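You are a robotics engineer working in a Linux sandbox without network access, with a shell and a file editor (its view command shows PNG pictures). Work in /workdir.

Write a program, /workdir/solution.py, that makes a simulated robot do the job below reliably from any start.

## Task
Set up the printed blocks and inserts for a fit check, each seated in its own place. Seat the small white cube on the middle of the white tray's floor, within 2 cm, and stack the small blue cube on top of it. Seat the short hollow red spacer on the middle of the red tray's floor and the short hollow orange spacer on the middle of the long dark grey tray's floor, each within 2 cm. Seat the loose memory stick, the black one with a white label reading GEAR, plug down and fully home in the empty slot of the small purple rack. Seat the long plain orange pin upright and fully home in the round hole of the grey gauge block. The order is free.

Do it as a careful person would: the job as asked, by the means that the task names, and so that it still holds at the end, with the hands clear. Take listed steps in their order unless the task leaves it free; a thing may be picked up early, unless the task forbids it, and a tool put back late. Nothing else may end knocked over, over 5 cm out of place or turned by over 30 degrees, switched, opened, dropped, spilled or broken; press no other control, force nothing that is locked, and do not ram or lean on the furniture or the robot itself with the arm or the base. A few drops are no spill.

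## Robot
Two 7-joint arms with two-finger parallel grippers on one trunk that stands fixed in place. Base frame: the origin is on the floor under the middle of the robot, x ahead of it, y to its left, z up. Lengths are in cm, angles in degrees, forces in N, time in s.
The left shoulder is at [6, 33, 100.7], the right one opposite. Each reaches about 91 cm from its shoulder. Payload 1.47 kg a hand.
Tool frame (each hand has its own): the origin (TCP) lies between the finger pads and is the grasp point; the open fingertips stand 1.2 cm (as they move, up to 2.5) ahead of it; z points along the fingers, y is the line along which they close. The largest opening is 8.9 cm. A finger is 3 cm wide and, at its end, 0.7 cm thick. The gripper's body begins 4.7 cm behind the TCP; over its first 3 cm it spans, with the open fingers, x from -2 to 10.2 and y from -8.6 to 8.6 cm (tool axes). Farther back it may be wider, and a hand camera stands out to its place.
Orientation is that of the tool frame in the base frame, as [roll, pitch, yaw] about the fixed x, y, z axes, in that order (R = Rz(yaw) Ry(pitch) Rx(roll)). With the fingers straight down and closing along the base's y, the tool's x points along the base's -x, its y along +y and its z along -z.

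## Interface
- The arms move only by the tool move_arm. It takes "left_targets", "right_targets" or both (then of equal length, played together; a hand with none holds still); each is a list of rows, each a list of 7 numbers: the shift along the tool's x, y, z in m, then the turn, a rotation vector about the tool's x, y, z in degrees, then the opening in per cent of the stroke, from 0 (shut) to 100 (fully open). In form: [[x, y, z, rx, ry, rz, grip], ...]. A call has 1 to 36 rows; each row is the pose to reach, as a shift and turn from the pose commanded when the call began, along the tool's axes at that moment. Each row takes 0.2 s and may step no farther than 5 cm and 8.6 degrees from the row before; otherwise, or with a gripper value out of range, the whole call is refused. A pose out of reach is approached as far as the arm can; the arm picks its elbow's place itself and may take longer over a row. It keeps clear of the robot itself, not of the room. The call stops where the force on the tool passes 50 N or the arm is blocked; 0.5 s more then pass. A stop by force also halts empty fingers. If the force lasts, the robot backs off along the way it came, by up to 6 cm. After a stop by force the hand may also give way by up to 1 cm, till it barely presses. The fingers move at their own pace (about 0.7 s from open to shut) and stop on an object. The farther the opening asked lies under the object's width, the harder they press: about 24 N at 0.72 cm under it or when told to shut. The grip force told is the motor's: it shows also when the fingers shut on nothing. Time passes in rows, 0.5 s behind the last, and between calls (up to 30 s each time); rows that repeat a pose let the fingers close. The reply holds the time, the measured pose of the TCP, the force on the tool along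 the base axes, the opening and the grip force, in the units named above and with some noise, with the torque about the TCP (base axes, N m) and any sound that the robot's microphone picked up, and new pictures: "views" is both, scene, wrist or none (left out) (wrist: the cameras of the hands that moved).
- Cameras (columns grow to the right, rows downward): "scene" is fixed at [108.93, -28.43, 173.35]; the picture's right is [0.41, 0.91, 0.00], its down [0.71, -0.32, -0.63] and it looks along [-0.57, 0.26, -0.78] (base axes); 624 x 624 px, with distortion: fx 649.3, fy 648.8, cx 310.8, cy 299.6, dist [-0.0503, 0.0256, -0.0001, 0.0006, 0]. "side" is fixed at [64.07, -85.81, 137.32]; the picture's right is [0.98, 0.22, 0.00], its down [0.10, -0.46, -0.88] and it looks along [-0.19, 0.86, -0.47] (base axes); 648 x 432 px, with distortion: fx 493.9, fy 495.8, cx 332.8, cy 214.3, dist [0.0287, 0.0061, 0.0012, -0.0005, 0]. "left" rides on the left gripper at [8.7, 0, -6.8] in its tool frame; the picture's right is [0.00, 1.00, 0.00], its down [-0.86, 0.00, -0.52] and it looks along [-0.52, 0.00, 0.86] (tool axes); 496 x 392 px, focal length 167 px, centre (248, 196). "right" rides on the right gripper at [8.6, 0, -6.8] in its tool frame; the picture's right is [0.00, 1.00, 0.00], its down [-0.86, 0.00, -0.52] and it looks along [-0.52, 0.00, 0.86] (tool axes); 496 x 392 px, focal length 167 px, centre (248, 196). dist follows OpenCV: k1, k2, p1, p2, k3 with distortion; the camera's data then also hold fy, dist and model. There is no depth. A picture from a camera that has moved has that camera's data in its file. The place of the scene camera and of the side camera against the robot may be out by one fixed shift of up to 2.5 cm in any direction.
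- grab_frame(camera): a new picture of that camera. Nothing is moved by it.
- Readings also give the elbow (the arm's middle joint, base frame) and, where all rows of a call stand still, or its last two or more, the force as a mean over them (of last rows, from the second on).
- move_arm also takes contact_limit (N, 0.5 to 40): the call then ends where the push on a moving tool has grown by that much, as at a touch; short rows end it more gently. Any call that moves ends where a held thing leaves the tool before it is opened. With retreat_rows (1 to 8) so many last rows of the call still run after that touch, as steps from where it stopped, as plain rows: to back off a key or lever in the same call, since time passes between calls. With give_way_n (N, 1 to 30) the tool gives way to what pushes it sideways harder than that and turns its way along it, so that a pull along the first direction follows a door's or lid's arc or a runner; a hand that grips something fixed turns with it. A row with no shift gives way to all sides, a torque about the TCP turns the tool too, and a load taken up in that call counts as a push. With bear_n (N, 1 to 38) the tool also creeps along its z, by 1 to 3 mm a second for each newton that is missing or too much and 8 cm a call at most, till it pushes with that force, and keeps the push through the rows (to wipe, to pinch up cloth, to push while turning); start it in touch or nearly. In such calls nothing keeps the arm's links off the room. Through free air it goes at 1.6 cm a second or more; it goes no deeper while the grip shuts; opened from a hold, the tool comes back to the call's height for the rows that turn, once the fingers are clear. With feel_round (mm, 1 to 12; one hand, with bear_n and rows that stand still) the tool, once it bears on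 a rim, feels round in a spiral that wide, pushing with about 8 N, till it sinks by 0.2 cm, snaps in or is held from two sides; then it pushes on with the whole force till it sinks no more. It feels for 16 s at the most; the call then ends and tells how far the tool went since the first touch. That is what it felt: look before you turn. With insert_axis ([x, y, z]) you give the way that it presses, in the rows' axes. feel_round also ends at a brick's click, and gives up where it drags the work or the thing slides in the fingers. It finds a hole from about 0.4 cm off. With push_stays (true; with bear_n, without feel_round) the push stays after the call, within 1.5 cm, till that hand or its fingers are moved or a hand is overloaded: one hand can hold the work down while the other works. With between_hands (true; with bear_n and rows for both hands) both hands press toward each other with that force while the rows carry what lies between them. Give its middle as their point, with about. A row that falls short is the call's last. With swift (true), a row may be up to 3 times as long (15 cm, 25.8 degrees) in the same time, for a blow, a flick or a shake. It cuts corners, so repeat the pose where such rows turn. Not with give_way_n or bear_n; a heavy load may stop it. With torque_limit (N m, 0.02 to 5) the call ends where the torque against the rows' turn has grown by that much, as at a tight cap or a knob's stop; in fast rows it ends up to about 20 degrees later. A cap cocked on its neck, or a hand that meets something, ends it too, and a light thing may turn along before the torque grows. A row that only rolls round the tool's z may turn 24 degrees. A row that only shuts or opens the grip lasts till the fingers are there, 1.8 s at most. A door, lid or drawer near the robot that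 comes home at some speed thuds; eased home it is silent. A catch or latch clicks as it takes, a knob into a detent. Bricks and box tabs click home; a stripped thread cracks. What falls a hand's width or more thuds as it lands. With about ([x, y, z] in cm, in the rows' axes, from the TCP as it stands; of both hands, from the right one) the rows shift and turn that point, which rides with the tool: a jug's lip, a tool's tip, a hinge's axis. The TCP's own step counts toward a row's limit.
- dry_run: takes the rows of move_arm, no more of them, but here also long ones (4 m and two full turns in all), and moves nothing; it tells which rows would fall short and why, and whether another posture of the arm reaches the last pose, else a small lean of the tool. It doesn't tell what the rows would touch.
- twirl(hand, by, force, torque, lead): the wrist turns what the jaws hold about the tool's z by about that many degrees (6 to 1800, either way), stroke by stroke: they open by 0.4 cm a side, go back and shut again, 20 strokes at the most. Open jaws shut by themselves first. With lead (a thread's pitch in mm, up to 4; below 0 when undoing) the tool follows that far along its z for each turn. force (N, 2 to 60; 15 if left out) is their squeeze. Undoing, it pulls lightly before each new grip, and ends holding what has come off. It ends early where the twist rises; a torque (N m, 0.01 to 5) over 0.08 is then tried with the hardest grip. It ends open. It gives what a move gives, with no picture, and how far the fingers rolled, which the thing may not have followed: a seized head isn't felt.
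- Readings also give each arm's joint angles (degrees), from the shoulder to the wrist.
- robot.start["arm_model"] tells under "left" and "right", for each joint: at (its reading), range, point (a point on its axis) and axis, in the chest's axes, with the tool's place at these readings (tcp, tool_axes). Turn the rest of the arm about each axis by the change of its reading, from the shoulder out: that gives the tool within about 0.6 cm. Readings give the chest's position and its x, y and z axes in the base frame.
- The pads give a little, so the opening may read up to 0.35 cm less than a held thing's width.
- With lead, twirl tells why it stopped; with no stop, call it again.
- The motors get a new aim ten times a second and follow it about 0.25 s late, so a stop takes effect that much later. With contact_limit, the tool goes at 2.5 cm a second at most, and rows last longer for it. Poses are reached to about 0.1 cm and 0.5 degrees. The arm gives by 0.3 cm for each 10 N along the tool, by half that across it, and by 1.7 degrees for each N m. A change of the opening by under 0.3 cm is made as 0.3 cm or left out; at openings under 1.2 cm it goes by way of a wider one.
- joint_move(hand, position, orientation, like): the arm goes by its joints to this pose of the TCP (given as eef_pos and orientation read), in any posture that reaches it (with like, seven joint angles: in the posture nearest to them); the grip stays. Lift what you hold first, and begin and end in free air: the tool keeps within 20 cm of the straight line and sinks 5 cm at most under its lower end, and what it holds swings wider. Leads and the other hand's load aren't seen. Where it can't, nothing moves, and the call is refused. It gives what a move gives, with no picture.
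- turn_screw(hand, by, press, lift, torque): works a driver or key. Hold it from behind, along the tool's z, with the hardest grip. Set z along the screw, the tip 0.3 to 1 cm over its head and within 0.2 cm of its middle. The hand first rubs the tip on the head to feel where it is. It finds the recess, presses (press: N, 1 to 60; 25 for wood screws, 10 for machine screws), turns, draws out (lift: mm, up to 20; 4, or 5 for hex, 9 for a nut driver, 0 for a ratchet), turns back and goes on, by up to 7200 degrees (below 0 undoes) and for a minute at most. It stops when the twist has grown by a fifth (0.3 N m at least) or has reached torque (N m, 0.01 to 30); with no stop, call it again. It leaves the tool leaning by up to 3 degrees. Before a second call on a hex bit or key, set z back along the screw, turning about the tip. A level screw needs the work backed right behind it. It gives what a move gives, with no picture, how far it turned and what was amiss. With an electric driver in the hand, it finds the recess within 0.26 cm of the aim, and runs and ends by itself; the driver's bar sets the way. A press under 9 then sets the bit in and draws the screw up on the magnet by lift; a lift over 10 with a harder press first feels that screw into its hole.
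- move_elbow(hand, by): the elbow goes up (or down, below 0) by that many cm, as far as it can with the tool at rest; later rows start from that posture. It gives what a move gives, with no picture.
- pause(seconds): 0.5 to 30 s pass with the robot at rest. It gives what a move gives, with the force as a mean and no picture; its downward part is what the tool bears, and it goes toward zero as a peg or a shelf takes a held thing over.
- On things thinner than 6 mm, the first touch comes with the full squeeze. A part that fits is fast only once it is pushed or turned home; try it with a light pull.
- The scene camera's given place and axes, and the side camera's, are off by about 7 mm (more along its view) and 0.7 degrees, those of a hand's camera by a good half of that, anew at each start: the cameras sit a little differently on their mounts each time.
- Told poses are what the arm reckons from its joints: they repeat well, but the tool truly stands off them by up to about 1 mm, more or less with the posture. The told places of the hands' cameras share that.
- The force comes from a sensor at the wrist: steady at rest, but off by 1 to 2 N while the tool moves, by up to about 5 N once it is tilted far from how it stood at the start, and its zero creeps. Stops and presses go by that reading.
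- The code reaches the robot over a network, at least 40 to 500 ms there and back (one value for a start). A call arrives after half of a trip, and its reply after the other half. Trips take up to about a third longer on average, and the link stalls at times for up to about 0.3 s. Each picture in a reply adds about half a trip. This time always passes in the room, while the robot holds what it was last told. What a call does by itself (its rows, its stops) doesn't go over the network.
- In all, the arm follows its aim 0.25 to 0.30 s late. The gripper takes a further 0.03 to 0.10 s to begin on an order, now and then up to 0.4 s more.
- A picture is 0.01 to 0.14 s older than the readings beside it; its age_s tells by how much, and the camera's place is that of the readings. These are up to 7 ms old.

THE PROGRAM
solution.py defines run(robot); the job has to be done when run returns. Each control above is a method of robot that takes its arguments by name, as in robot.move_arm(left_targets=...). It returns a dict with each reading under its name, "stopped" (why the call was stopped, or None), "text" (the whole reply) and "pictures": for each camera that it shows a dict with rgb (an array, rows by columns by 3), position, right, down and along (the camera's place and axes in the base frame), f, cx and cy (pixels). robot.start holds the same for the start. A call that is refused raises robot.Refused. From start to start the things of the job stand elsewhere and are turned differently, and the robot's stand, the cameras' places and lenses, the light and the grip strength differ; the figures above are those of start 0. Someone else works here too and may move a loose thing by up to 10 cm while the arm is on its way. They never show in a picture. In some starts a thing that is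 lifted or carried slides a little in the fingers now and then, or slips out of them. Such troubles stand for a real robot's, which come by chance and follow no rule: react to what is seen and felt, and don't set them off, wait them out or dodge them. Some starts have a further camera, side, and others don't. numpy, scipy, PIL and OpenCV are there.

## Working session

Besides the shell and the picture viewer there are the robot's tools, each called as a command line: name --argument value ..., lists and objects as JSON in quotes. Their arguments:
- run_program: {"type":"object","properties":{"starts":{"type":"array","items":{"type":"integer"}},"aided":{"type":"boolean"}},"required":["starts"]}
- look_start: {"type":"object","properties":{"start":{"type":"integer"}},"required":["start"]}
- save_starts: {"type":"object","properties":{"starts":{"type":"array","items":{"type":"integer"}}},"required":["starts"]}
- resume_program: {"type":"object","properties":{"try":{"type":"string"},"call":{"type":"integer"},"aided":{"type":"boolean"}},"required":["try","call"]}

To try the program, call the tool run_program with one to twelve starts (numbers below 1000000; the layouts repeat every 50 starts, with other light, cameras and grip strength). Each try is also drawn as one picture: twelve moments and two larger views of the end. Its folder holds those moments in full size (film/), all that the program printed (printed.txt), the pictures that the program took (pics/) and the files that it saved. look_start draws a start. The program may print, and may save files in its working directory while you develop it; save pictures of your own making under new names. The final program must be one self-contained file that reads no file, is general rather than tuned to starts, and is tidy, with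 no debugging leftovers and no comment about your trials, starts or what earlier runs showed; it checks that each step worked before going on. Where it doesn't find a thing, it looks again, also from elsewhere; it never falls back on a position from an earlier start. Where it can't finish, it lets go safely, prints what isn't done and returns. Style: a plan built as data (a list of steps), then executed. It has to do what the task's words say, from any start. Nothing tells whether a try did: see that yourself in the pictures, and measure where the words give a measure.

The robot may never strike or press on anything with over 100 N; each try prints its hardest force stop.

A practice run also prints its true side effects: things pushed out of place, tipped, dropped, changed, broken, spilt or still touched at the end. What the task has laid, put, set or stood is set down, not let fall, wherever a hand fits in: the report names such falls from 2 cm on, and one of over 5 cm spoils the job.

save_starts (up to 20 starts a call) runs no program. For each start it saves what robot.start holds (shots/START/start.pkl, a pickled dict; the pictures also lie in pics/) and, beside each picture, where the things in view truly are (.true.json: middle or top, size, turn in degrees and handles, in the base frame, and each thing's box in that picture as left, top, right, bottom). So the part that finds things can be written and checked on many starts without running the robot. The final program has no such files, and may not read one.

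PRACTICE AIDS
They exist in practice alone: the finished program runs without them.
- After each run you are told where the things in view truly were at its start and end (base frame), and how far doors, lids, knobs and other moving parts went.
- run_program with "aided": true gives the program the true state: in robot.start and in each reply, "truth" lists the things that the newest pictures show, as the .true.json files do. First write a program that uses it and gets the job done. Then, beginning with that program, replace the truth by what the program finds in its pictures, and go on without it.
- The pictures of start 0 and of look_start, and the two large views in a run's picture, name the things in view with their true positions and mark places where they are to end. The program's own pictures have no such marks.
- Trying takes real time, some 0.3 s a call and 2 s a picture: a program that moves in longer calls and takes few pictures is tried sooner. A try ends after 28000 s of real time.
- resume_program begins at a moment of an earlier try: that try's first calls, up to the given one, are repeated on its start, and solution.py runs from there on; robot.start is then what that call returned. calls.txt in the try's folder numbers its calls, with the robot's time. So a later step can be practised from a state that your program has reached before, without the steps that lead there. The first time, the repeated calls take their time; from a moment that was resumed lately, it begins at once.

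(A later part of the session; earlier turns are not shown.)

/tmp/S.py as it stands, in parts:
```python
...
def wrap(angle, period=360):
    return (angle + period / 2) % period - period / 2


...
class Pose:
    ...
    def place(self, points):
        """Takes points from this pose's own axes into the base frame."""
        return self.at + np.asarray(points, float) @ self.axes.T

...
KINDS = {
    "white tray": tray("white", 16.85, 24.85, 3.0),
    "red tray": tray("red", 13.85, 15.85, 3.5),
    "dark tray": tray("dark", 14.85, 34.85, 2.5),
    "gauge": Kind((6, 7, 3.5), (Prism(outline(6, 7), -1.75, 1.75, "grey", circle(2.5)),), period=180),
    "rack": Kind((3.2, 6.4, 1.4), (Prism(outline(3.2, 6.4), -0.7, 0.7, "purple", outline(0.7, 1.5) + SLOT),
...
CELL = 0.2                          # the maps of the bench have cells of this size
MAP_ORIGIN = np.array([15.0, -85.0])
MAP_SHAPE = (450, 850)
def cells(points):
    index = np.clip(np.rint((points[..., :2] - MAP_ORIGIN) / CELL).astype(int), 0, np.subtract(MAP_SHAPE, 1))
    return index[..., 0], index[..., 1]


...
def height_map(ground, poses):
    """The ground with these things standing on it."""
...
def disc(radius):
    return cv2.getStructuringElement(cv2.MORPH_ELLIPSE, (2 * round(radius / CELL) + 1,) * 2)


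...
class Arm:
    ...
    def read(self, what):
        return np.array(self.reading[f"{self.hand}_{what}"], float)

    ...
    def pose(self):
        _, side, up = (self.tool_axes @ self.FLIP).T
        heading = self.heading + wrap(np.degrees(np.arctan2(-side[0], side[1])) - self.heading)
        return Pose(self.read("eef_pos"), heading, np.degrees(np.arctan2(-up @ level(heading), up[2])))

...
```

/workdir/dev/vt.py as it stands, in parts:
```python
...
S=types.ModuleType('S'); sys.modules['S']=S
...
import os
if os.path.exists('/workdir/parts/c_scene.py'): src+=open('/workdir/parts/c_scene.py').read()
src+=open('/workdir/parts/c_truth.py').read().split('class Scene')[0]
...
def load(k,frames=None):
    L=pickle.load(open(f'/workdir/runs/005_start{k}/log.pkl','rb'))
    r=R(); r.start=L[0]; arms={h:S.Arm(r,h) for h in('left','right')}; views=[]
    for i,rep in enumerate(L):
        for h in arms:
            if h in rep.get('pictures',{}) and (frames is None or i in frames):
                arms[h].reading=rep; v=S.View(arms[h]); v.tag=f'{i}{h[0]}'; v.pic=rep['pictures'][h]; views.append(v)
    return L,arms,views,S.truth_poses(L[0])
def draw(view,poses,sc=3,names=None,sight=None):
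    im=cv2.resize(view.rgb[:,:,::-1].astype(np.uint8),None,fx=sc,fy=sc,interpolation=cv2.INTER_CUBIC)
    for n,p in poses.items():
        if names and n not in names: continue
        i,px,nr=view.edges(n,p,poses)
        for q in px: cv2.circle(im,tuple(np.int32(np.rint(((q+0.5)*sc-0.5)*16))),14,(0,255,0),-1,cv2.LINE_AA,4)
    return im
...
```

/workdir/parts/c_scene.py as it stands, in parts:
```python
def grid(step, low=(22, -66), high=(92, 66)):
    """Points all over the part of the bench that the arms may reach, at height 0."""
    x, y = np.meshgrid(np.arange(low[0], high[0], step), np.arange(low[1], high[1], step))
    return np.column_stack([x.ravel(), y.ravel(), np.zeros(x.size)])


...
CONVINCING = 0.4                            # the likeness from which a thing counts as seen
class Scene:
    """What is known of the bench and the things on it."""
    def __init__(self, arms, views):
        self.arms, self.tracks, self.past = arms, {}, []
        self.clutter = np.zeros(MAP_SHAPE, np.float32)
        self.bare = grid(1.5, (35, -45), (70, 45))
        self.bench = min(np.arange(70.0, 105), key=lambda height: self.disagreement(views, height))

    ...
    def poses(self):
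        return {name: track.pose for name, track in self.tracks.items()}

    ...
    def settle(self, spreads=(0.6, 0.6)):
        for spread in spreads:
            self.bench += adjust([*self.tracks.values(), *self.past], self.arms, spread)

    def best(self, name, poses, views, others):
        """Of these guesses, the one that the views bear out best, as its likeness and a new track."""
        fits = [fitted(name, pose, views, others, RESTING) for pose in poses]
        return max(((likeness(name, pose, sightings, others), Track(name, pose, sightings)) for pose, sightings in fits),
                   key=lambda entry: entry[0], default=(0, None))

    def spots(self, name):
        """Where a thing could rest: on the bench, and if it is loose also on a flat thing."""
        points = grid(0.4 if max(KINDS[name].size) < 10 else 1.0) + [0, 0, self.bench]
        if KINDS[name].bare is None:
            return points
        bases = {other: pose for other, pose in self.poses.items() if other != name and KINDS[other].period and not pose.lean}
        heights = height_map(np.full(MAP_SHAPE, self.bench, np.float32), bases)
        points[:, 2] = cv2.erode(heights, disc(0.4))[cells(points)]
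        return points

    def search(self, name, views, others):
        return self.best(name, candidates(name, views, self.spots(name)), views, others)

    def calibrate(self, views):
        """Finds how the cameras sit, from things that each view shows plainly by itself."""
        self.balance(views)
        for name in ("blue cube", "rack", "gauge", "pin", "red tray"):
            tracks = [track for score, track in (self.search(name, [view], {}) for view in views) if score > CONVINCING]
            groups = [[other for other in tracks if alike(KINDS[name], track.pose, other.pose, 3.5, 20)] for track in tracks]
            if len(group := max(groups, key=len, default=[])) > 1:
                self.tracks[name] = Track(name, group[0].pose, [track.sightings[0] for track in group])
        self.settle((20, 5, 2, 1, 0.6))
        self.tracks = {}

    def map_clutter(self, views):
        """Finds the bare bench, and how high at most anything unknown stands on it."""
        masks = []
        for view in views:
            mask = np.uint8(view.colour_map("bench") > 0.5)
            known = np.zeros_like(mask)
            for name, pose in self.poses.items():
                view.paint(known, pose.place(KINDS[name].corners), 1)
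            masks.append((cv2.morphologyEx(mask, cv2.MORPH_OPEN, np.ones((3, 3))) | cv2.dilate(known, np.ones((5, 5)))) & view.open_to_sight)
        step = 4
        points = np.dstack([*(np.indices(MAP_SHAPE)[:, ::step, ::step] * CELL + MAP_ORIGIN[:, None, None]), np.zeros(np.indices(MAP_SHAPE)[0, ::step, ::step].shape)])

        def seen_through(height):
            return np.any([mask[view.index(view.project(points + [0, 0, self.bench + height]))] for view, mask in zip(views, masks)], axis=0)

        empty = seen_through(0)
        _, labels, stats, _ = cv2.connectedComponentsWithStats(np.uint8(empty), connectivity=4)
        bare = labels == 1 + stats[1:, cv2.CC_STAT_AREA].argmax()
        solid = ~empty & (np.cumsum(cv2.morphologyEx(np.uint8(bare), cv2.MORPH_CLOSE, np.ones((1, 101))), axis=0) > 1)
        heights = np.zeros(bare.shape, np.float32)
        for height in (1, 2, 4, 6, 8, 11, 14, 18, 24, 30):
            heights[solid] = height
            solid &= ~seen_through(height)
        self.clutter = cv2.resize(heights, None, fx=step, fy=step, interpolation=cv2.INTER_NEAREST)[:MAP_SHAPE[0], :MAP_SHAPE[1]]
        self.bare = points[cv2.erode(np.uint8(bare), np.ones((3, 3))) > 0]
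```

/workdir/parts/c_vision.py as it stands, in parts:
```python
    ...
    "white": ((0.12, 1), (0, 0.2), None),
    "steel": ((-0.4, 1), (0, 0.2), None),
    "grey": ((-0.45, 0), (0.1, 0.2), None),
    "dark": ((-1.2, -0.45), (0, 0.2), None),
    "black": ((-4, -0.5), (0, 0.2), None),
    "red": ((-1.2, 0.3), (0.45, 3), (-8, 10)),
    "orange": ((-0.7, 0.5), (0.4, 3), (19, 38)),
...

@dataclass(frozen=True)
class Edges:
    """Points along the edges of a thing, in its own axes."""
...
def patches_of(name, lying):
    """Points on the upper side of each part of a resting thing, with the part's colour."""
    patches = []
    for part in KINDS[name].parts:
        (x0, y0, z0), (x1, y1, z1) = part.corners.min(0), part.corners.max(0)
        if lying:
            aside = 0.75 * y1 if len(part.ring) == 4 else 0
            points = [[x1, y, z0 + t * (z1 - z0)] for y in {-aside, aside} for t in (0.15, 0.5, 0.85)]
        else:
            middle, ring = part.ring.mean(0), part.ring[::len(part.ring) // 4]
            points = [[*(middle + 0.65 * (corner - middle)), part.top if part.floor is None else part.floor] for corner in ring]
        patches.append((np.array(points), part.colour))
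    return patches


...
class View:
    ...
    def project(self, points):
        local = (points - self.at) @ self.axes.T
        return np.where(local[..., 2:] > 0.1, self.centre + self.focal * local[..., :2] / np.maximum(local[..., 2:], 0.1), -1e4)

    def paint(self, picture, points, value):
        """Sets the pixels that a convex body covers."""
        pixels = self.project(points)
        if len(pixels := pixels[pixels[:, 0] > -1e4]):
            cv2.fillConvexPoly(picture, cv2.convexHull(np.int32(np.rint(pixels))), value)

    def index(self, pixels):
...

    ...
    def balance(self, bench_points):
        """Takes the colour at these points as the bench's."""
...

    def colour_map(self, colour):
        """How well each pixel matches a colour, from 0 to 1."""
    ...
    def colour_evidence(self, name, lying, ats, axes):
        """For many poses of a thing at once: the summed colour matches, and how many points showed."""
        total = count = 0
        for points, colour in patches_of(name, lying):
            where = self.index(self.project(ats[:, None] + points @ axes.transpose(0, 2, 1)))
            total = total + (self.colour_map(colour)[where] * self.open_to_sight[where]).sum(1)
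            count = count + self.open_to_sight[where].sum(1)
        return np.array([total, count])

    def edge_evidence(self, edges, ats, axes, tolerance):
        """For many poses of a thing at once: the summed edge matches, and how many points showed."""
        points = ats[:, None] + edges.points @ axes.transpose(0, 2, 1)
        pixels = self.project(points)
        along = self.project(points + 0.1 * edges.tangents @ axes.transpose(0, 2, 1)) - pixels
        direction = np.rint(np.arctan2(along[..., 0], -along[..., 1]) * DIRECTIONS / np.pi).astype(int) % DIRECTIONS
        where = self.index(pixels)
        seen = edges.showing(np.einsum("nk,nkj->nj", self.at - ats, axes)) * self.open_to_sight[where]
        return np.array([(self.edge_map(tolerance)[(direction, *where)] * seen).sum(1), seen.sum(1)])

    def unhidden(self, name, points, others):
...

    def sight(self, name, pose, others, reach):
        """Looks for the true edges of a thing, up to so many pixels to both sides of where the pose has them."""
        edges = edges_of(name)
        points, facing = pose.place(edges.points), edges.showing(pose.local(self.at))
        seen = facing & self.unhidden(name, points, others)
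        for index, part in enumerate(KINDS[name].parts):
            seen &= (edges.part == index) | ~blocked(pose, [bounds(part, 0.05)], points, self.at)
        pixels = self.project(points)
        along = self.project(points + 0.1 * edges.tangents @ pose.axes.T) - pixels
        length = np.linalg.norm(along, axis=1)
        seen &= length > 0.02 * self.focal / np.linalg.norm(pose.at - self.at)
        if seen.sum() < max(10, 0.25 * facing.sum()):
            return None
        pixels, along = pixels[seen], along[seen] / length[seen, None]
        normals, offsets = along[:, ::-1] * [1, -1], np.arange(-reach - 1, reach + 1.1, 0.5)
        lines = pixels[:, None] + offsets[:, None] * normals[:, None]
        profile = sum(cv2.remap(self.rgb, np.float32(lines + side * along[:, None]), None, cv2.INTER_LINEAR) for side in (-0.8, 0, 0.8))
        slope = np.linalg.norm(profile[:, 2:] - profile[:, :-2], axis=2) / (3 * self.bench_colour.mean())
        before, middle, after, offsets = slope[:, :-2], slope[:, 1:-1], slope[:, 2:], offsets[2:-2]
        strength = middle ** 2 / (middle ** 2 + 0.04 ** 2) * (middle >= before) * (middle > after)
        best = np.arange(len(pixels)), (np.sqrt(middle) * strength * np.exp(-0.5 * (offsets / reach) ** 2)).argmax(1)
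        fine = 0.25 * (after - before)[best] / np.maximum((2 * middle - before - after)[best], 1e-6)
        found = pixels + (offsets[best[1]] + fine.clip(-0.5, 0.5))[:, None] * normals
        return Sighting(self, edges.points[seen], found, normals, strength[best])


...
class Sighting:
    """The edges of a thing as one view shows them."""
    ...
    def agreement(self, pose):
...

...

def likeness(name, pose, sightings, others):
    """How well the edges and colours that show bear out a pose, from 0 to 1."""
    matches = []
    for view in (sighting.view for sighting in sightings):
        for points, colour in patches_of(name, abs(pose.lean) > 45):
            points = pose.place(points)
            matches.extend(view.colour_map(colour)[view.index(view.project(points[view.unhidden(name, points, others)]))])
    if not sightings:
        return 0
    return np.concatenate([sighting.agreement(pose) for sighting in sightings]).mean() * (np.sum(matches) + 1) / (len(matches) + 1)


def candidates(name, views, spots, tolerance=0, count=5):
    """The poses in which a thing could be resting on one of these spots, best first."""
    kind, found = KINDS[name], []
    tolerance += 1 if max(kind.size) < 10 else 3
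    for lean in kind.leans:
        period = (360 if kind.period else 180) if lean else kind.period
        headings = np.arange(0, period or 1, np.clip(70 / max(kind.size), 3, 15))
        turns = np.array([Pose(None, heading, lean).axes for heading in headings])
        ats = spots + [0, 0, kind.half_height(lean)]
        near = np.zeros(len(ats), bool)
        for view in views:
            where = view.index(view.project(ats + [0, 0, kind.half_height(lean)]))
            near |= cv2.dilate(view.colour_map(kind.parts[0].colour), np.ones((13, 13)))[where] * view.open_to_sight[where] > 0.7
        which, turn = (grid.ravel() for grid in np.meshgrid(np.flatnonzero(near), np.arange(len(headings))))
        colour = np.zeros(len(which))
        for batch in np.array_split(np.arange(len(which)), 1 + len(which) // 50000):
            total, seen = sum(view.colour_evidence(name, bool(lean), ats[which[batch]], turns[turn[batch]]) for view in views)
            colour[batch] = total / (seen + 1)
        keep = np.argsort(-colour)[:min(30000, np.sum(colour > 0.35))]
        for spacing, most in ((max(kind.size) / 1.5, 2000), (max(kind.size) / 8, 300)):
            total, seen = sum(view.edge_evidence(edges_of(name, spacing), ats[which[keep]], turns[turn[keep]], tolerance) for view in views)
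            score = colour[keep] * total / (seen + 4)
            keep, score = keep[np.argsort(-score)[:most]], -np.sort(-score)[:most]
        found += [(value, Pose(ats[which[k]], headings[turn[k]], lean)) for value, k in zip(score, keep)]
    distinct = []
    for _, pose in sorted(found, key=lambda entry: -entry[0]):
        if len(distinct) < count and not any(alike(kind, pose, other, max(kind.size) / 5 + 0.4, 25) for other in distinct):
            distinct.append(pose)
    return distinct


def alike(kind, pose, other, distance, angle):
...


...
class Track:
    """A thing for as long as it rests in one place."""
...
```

```bash
cd /workdir; python3 - <<'E'
p='/workdir/parts/c_vision.py'; s=open(p).read()
s=s.replace("""def candidates(name, views, spots, tolerance=0, count=5):""","""def candidates(name, views, spots, count=8):""")
s=s.replace("""    tolerance += 1 if max(kind.size) < 10 else 3
""","""    tolerance = 1 if max(kind.size) < 10 else 2
""")
s=s.replace("alike(kind, pose, other, max(kind.size) / 5 + 0.4, 25)","alike(kind, pose, other, 0.9, 25)")
s=s.replace("""    "red": ((""","""    "hole": ((-4, -0.7), (0, 3), None),
    "red": ((""")
s=s.replace("""        patches.append((np.array(points), part.colour))
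""","""            if part.hollow is not None and part.floor is None:
                patches.append((np.array([[*part.hollow.mean(0), part.top]]), "hole"))
        patches.append((np.array(points), part.colour))
""")
open(p,'w').write(s)
p='/workdir/parts/c_scene.py'; s=open(p).read()
a=s.index("    def spots(self"); b=s.index("    def map_clutter")
s=s[:a]+'''    def spots(self, name):
        """Where a thing could rest: on the bench, and if it is loose also on a flat thing."""
        points = grid(0.4 if max(KINDS[name].size) < 10 else 1.0) + [0, 0, self.bench]
        if KINDS[name].bare is None:
            return points
        bases = {other: pose for other, pose in self.poses.items() if other != name and KINDS[other].period and not pose.lean}
        heights = height_map(np.full(MAP_SHAPE, self.bench, np.float32), bases)
        points[:, 2] = cv2.erode(heights, disc(0.4))[cells(points)]
        return points[self.top[cells(points)] > 0]

    def search(self, name, views, others):
        return self.best(name, candidates(name, views, self.spots(name)), views, others)

    def calibrate(self, views):
        """Finds roughly how the cameras sit, from things that each view shows plainly by itself."""
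        self.balance(views)
        for name in ("blue cube", "rack", "gauge"):
            kind = KINDS[name]
            tracks = [track for score, track in (self.search(name, [view], {}) for view in views) if score > CONVINCING]
            groups = [[other for other in tracks if alike(kind, track.pose, other.pose, 3.5, 15)] for track in tracks]
            if len(group := max(groups, key=len, default=[])) > 1:
                first = group[0].pose
                turned = [replace(track.pose, heading=first.heading + wrap(track.pose.heading - first.heading, kind.period)) for track in group]
                sightings = [track.sightings[0].view.sight(name, pose, {}, 1.5) for track, pose in zip(group, turned)]
                self.tracks[name] = Track(name, first, [sighting for sighting in sightings if sighting])
        self.settle((20, 5, 2, 1, 0.6))
        self.tracks = {}

    def discover(self, names, views):
        """Looks for things all over the views, and fits everything together anew."""
        for name in names:
            score, track = self.search(name, views, self.poses)
            if score > CONVINCING:
                self.tracks[name] = track
        for reach in (3, 2, 1.5):
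            for name, track in self.tracks.items():
                track.sightings = [sighting for view in views if (sighting := view.sight(name, track.pose, self.poses, reach))]
            self.settle((reach / 3,) * 2)
        self.balance(views)
        self.map_clutter(views)

'''+s[b:]
s=s.replace("""        self.clutter = np.zeros(MAP_SHAPE, np.float32)
""","""        self.clutter, self.top = np.zeros(MAP_SHAPE, np.float32), np.ones(MAP_SHAPE, np.uint8)
""")
a=s.index("        step = 4\n")
s=s[:a]+'''        points = np.dstack([*(np.indices(MAP_SHAPE) * CELL + MAP_ORIGIN[:, None, None]), np.zeros(MAP_SHAPE)])[2::5, 2::5]

        def seen_through(height):
            return np.any([mask[view.index(view.project(points + [0, 0, self.bench + height]))] for view, mask in zip(views, masks)], axis=0)

        empty = seen_through(0)
        _, labels, stats, _ = cv2.connectedComponentsWithStats(cv2.morphologyEx(np.uint8(empty), cv2.MORPH_OPEN, np.ones((5, 5))))
        bare = np.uint8(labels == 1 + stats[1:, cv2.CC_STAT_AREA].argmax())
        top = cv2.dilate(cv2.morphologyEx(bare, cv2.MORPH_CLOSE, np.ones((7, 7))), np.ones((3, 3)))
        solid = ~empty & (np.cumsum(bare, axis=0) > 0)
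        heights = np.zeros(bare.shape, np.float32)
        for height in (1, 2, 4, 6, 8, 11, 14, 18, 24, 30):
            heights[solid] = height
            solid &= ~seen_through(height)
        self.clutter, self.top = (np.repeat(np.repeat(coarse, 5, 0), 5, 1) for coarse in (heights, top))
        self.bare = points[cv2.erode(bare, np.ones((3, 3))) > 0]


'''
open(p,'w').write(s)
p='/workdir/dev/vt.py'; s=open(p).read()
s=s.replace("""        i,px,nr=view.edges(n,p,poses)
""","""        sg=view.sight(n,p,poses,1.5)
        if not sg: continue
        px=view.project(p.place(sg.points))
""")
open(p,'w').write(s)
E
cat > dev/t6.py <<'E'
from vt import *
ks=[int(a) for a in sys.argv[1:]] or range(1,12); maps=[]
FIX=[n for n in S.KINDS if S.KINDS[n].bare is None]; LOOSE=[n for n in S.KINDS if n not in FIX]
for k in ks:
    L,arms,views,T=load(k,(0,1,2)); t0=time.time()
    sc=S.Scene(list(arms.values()),views[:2]); b0=sc.bench
    sc.calibrate(views); b1=sc.bench; out=[]
    sc.discover(FIX,views); sc.discover(LOOSE,views); t1=time.time()
    for n in S.KINDS:
        c=S.candidates(n,views,sc.spots(n),count=12); fits=sorted([sc.best(n,[p],views,sc.poses) for p in c],key=lambda e:-e[0])
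        ok=[S.alike(S.KINDS[n],t.pose,T[n],0.5,10) for s,t in fits]
        tr=max([s for (s,t),o in zip(fits,ok) if o],default=0); fa,fp=max([(s,t.pose) for (s,t),o in zip(fits,ok) if not o],default=(0,None),key=lambda e:e[0])
        good=n in sc.poses and S.alike(S.KINDS[n],sc.poses[n],T[n],0.4,10)
        out.append('%s %.2f/%.2f%s%s'%(n[:1]+n.split()[-1][:2],tr,fa,'' if good else ' WRONG',(' %s %d'%((fp.at-T[n].at).round(1),fp.lean)) if fp and fa>tr-0.08 else ''))
    print(k,b0,'%.1f %.2f'%(b1,sc.bench),'%.0fs'%(t1-t0),' '.join(out))
    h=cv2.applyColorMap(np.uint8(np.clip((sc.heights()-sc.bench)*12,0,255)),cv2.COLORMAP_JET)
    h[...,1]|=sc.top*60; maps.append(cv2.resize(h[::-1,::-1],None,fx=0.6,fy=0.6,interpolation=cv2.INTER_AREA))
maps+=[maps[0]*0]*(-len(maps)%3)
cv2.imwrite('g.png',np.vstack([np.hstack(maps[i:i+3]) for i in range(0,len(maps),3)]))
E
cd dev; python3 t6.py
```

```text
1 92.0 90.1 89.96 16s wtr 0.87/0.71 rtr 0.83/0.68 dtr 0.81/0.70 gga 0.68/0.40 rra 0.69/0.36 ppi 0.87/0.54 sst 0.00/0.46 WRONG [-13.3  25.4  -3.5] 90 wcu 0.82/0.72 bcu 0.82/0.23 rsp 0.78/0.74 [-0.1 -0.   0.2] 90 osp 0.81/0.68
2 91.0 90.0 89.93 15s wtr 0.92/0.75 rtr 0.86/0.69 dtr 0.71/0.61 gga 0.83/0.48 rra 0.74/0.37 ppi 0.91/0.65 sst 0.71/0.49 wcu 0.86/0.60 bcu 0.92/0.28 rsp 0.86/0.81 [-0.4  0.   0.1] 90 osp 0.93/0.66
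3 90.0 90.0 90.13 16s wtr 0.85/0.64 rtr 0.87/0.71 dtr 0.82/0.60 gga 0.68/0.40 rra 0.72/0.42 ppi 0.77/0.58 sst 0.00/0.52 WRONG [22.5 49.3 -3.4] 90 wcu 0.86/0.50 bcu 0.82/0.29 rsp 0.81/0.77 [ 0.  -0.   0.3] 90 osp 0.91/0.71
4 91.0 90.2 90.14 14s wtr 0.88/0.70 rtr 0.82/0.72 dtr 0.86/0.73 gga 0.70/0.45 rra 0.75/0.39 ppi 0.87/0.63 sst 0.00/0.49 WRONG [21.8 43.1 -3.4] 90 wcu 0.84/0.58 bcu 0.89/0.62 rsp 0.93/0.78 osp 0.92/0.67
5 91.0 90.1 90.08 15s wtr 0.94/0.79 rtr 0.85/0.71 dtr 0.80/0.69 gga 0.85/0.53 rra 0.73/0.31 ppi 0.91/0.69 sst 0.74/0.56 wcu 0.85/0.64 bcu 0.92/0.37 rsp 0.92/0.64 osp 0.86/0.75
6 92.0 89.8 89.83 15s wtr 0.75/0.64 rtr 0.83/0.67 dtr 0.87/0.75 gga 0.83/0.56 rra 0.74/0.45 ppi 0.69/0.62 [ 11. -58.  -2.] 90 sst 0.58/0.50 wcu 0.83/0.52 bcu 0.72/0.54 rsp 0.82/0.77 [0.  0.1 0. ] 90 osp 0.81/0.73 [13.4 37.4  0. ] 90
7 91.0 90.1 89.99 14s wtr 0.85/0.69 rtr 0.83/0.68 dtr 0.85/0.75 gga 0.67/0.42 rra 0.71/0.38 ppi 0.84/0.62 sst 0.00/0.51 WRONG [23.  49.7 -3.5] 90 wcu 0.75/0.72 [ 42.4 -72.   -0. ] 0 bcu 0.85/0.61 rsp 0.84/0.75 osp 0.83/0.74
8 90.0 90.0 90.00 14s wtr 0.87/0.72 rtr 0.73/0.53 dtr 0.84/0.74 gga 0.78/0.44 rra 0.72/0.33 ppi 0.81/0.60 sst 0.68/0.51 wcu 0.88/0.54 bcu 0.72/0.35 rsp 0.71/0.72 WRONG [-0.  -0.   0.2] 90 osp 0.83/0.65
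9 91.0 89.8 89.87 13s wtr 0.91/0.77 rtr 0.81/0.66 dtr 0.80/0.70 gga 0.71/0.44 rra 0.73/0.34 ppi 0.84/0.61 sst 0.60/0.59 WRONG [ 42.5 -39.9  -3.6] 90 wcu 0.83/0.55 bcu 0.89/0.39 rsp 0.81/0.77 [-0.1  0.   0.1] 90 osp 0.81/0.88 [22.5 28.3  0.1] 90
10 91.0 90.3 90.12 14s wtr 0.92/0.75 rtr 0.83/0.70 dtr 0.85/0.72 gga 0.80/0.54 rra 0.77/0.41 ppi 0.92/0.61 sst 0.70/0.57 wcu 0.87/0.64 bcu 0.90/0.35 rsp 0.88/0.82 [-0.3  0.2  0.3] 90 osp 0.89/0.68
11 92.0 90.1 89.98 14s wtr 0.90/0.75 rtr 0.86/0.71 dtr 0.80/0.72 gga 0.83/0.51 rra 0.77/0.46 ppi 0.93/0.69 sst 0.68/0.52 wcu 0.89/0.70 bcu 0.91/0.49 rsp 0.92/0.79 osp 0.95/0.77
```

```bash
cd /workdir; python3 - <<'E'
p='/workdir/parts/c_vision.py'; s=open(p).read()
a=s.index("        profile = sum(cv2.remap"); b=s.index("@dataclass(frozen=True)\nclass Sighting")
s=s[:a]+'''        left, centre, right = (cv2.remap(self.rgb, np.float32(lines + side * along[:, None]), None, cv2.INTER_LINEAR) / self.bench_colour.mean()
                               for side in (-1, 0, 1))
        profile = (left + centre + right) / 3
        slope = np.linalg.norm(profile[:, 2:] - profile[:, :-2], axis=2)
        before, middle, after, offsets = slope[:, :-2], slope[:, 1:-1], slope[:, 2:], offsets[2:-2]
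        askew = np.linalg.norm(right - left, axis=2)[:, 2:-2]
        strength = middle ** 2 / (middle ** 2 + askew ** 2 + 0.04 ** 2) * (middle >= before) * (middle > after)
        best = np.arange(len(pixels)), (np.sqrt(middle) * strength * np.exp(-0.5 * (offsets / reach) ** 2)).argmax(1)
        fine = 0.25 * (after - before)[best] / np.maximum((2 * middle - before - after)[best], 1e-6)
        found = pixels + (offsets[best[1]] + fine.clip(-0.5, 0.5))[:, None] * normals
        return Sighting(self, edges.points[seen], found, normals, strength[best])


'''+s[b:]
a=s.index("def likeness"); b=s.index("def candidates")
s=s[:a]+'''def likeness(name, pose, sightings, others):
    """How well the edges and colours that show bear out a pose, from 0 to 1. Near views count most."""
    scores, weights = [], []
    for sighting in sightings:
        view, matches = sighting.view, []
        for points, colour in patches_of(name, abs(pose.lean) > 45):
            points = pose.place(points)
            if len(points := points[view.unhidden(name, points, others)]):
                matches.append(view.colour_map(colour)[view.index(view.project(points))].mean())
        scores.append(sighting.agreement(pose).mean() * np.mean(matches or [0.7]))
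        weights.append(len(sighting.points) * view.nearness(pose.at))
    return np.average(scores, weights=weights) if sightings else 0


'''+s[b:]
s=s.replace('''    def paint(self''','''    def nearness(self, points):
        return (25 / np.linalg.norm(points - self.at, axis=-1)) ** 3

    def paint(self''')
s=s.replace("return np.array([total, count])","return np.array([total, count]) * self.nearness(ats)")
s=s.replace("seen).sum(1), seen.sum(1)])","seen).sum(1), seen.sum(1)]) * self.nearness(ats)")
s=s.replace("total / (seen + 1)","total / (seen + 0.3)").replace("total / (seen + 4)","total / (seen + 1.5)")
s=s.replace('"steel": ((-0.4, 1)','"steel": ((-0.3, 1)').replace('"black": ((-4, -0.5)','"black": ((-4, -0.4)')
open(p,'w').write(s)
p='/workdir/parts/c_scene.py'; s=open(p).read()
a=s.index("        bases = {other"); b=s.index("    def search(")
s=s[:a]+'''        bases = {other: pose for other, pose in self.poses.items() if other != name and KINDS[other].period and not pose.lean}
        points[:, 2] = height_map(np.full(MAP_SHAPE, self.bench, np.float32), bases)[cells(points)]
        others = height_map(np.where(self.clutter > 15, 1000, np.float32(self.bench)), {other: pose for other, pose in self.poses.items() if other != name})
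        under = cells(points)
        flat = (cv2.dilate(others, disc(0.4))[under] < points[:, 2] + 0.1) & (cv2.erode(others, disc(0.4))[under] > points[:, 2] - 0.1)
        return points[flat & (self.top[under] > 0)]

'''+s[b:]
open(p,'w').write(s)
E
cd dev; sed -i 's/L,arms,views,T=load(k,(0,1,2)); t0/L,arms,views,T=load(k,(0,1,2,11,16)); t0/; s/sc.calibrate(views); b1/sc.calibrate(views[:6]); b1/; s/sc.discover(FIX,views);/sc.discover(FIX,views[:6]); sc.balance(views);/' t6.py; python3 t6.py
```

```text
1 92.0 90.3 89.96 17s wtr 0.85/0.68 rtr 0.80/0.65 dtr 0.85/0.75 gga 0.66/0.34 rra 0.65/0.21 ppi 0.76/0.38 sst 0.54/0.38 wcu 0.69/0.21 bcu 0.65/0.18 rsp 0.75/0.49 osp 0.74/0.36
2 91.0 90.0 90.10 16s wtr 0.86/0.69 rtr 0.84/0.62 dtr 0.75/0.66 gga 0.70/0.39 rra 0.71/0.22 ppi 0.84/0.42 sst 0.63/0.42 wcu 0.62/0.32 bcu 0.73/0.22 rsp 0.77/0.52 osp 0.79/0.47
3 90.0 89.9 90.06 16s wtr 0.77/0.65 rtr 0.79/0.65 dtr 0.82/0.59 gga 0.67/0.35 rra 0.66/0.35 ppi 0.80/0.37 sst 0.62/0.39 wcu 0.73/0.26 bcu 0.73/0.24 rsp 0.80/0.50 osp 0.79/0.36
4 91.0 90.1 90.09 17s wtr 0.83/0.66 rtr 0.82/0.66 dtr 0.88/0.75 gga 0.67/0.32 rra 0.74/0.41 ppi 0.83/0.37 sst 0.56/0.44 wcu 0.71/0.32 bcu 0.73/0.11 rsp 0.87/0.60 osp 0.83/0.38
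5 91.0 90.2 90.23 17s wtr 0.89/0.71 rtr 0.81/0.65 dtr 0.85/0.73 gga 0.66/0.42 rra 0.71/0.20 ppi 0.75/0.47 sst 0.62/0.43 wcu 0.59/0.22 bcu 0.76/0.22 rsp 0.84/0.41 osp 0.74/0.50
6 92.0 89.9 89.90 16s wtr 0.77/0.62 rtr 0.78/0.61 dtr 0.87/0.74 gga 0.71/0.40 rra 0.68/0.36 ppi 0.52/0.34 sst 0.62/0.39 wcu 0.73/0.28 bcu 0.72/0.24 rsp 0.82/0.45 osp 0.74/0.29
7 91.0 90.2 90.06 17s wtr 0.78/0.64 rtr 0.82/0.64 dtr 0.86/0.77 gga 0.62/0.31 rra 0.69/0.38 ppi 0.71/0.49 sst 0.55/0.34 wcu 0.55/0.29 bcu 0.69/0.26 rsp 0.86/0.53 osp 0.78/0.41
8 90.0 89.9 89.91 17s wtr 0.82/0.64 rtr 0.65/0.51 dtr 0.87/0.77 gga 0.65/0.37 rra 0.62/0.19 ppi 0.74/0.38 sst 0.59/0.36 wcu 0.56/0.38 bcu 0.62/0.18 rsp 0.66/0.47 osp 0.72/0.45
9 91.0 89.9 89.93 18s wtr 0.89/0.71 rtr 0.81/0.62 dtr 0.86/0.76 gga 0.67/0.37 rra 0.69/0.20 ppi 0.76/0.34 sst 0.57/0.39 wcu 0.71/0.33 bcu 0.71/0.25 rsp 0.80/0.57 osp 0.69/0.43
10 91.0 90.3 90.08 17s wtr 0.89/0.71 rtr 0.79/0.61 dtr 0.87/0.73 gga 0.72/0.43 rra 0.69/0.38 ppi 0.83/0.38 sst 0.64/0.45 wcu 0.70/0.37 bcu 0.70/0.11 rsp 0.80/0.61 osp 0.78/0.45
11 92.0 90.1 90.03 18s wtr 0.86/0.67 rtr 0.84/0.66 dtr 0.89/0.74 gga 0.73/0.41 rra 0.74/0.42 ppi 0.83/0.31 sst 0.64/0.43 wcu 0.72/0.27 bcu 0.75/0.19 rsp 0.88/0.53 osp 0.88/0.43
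```

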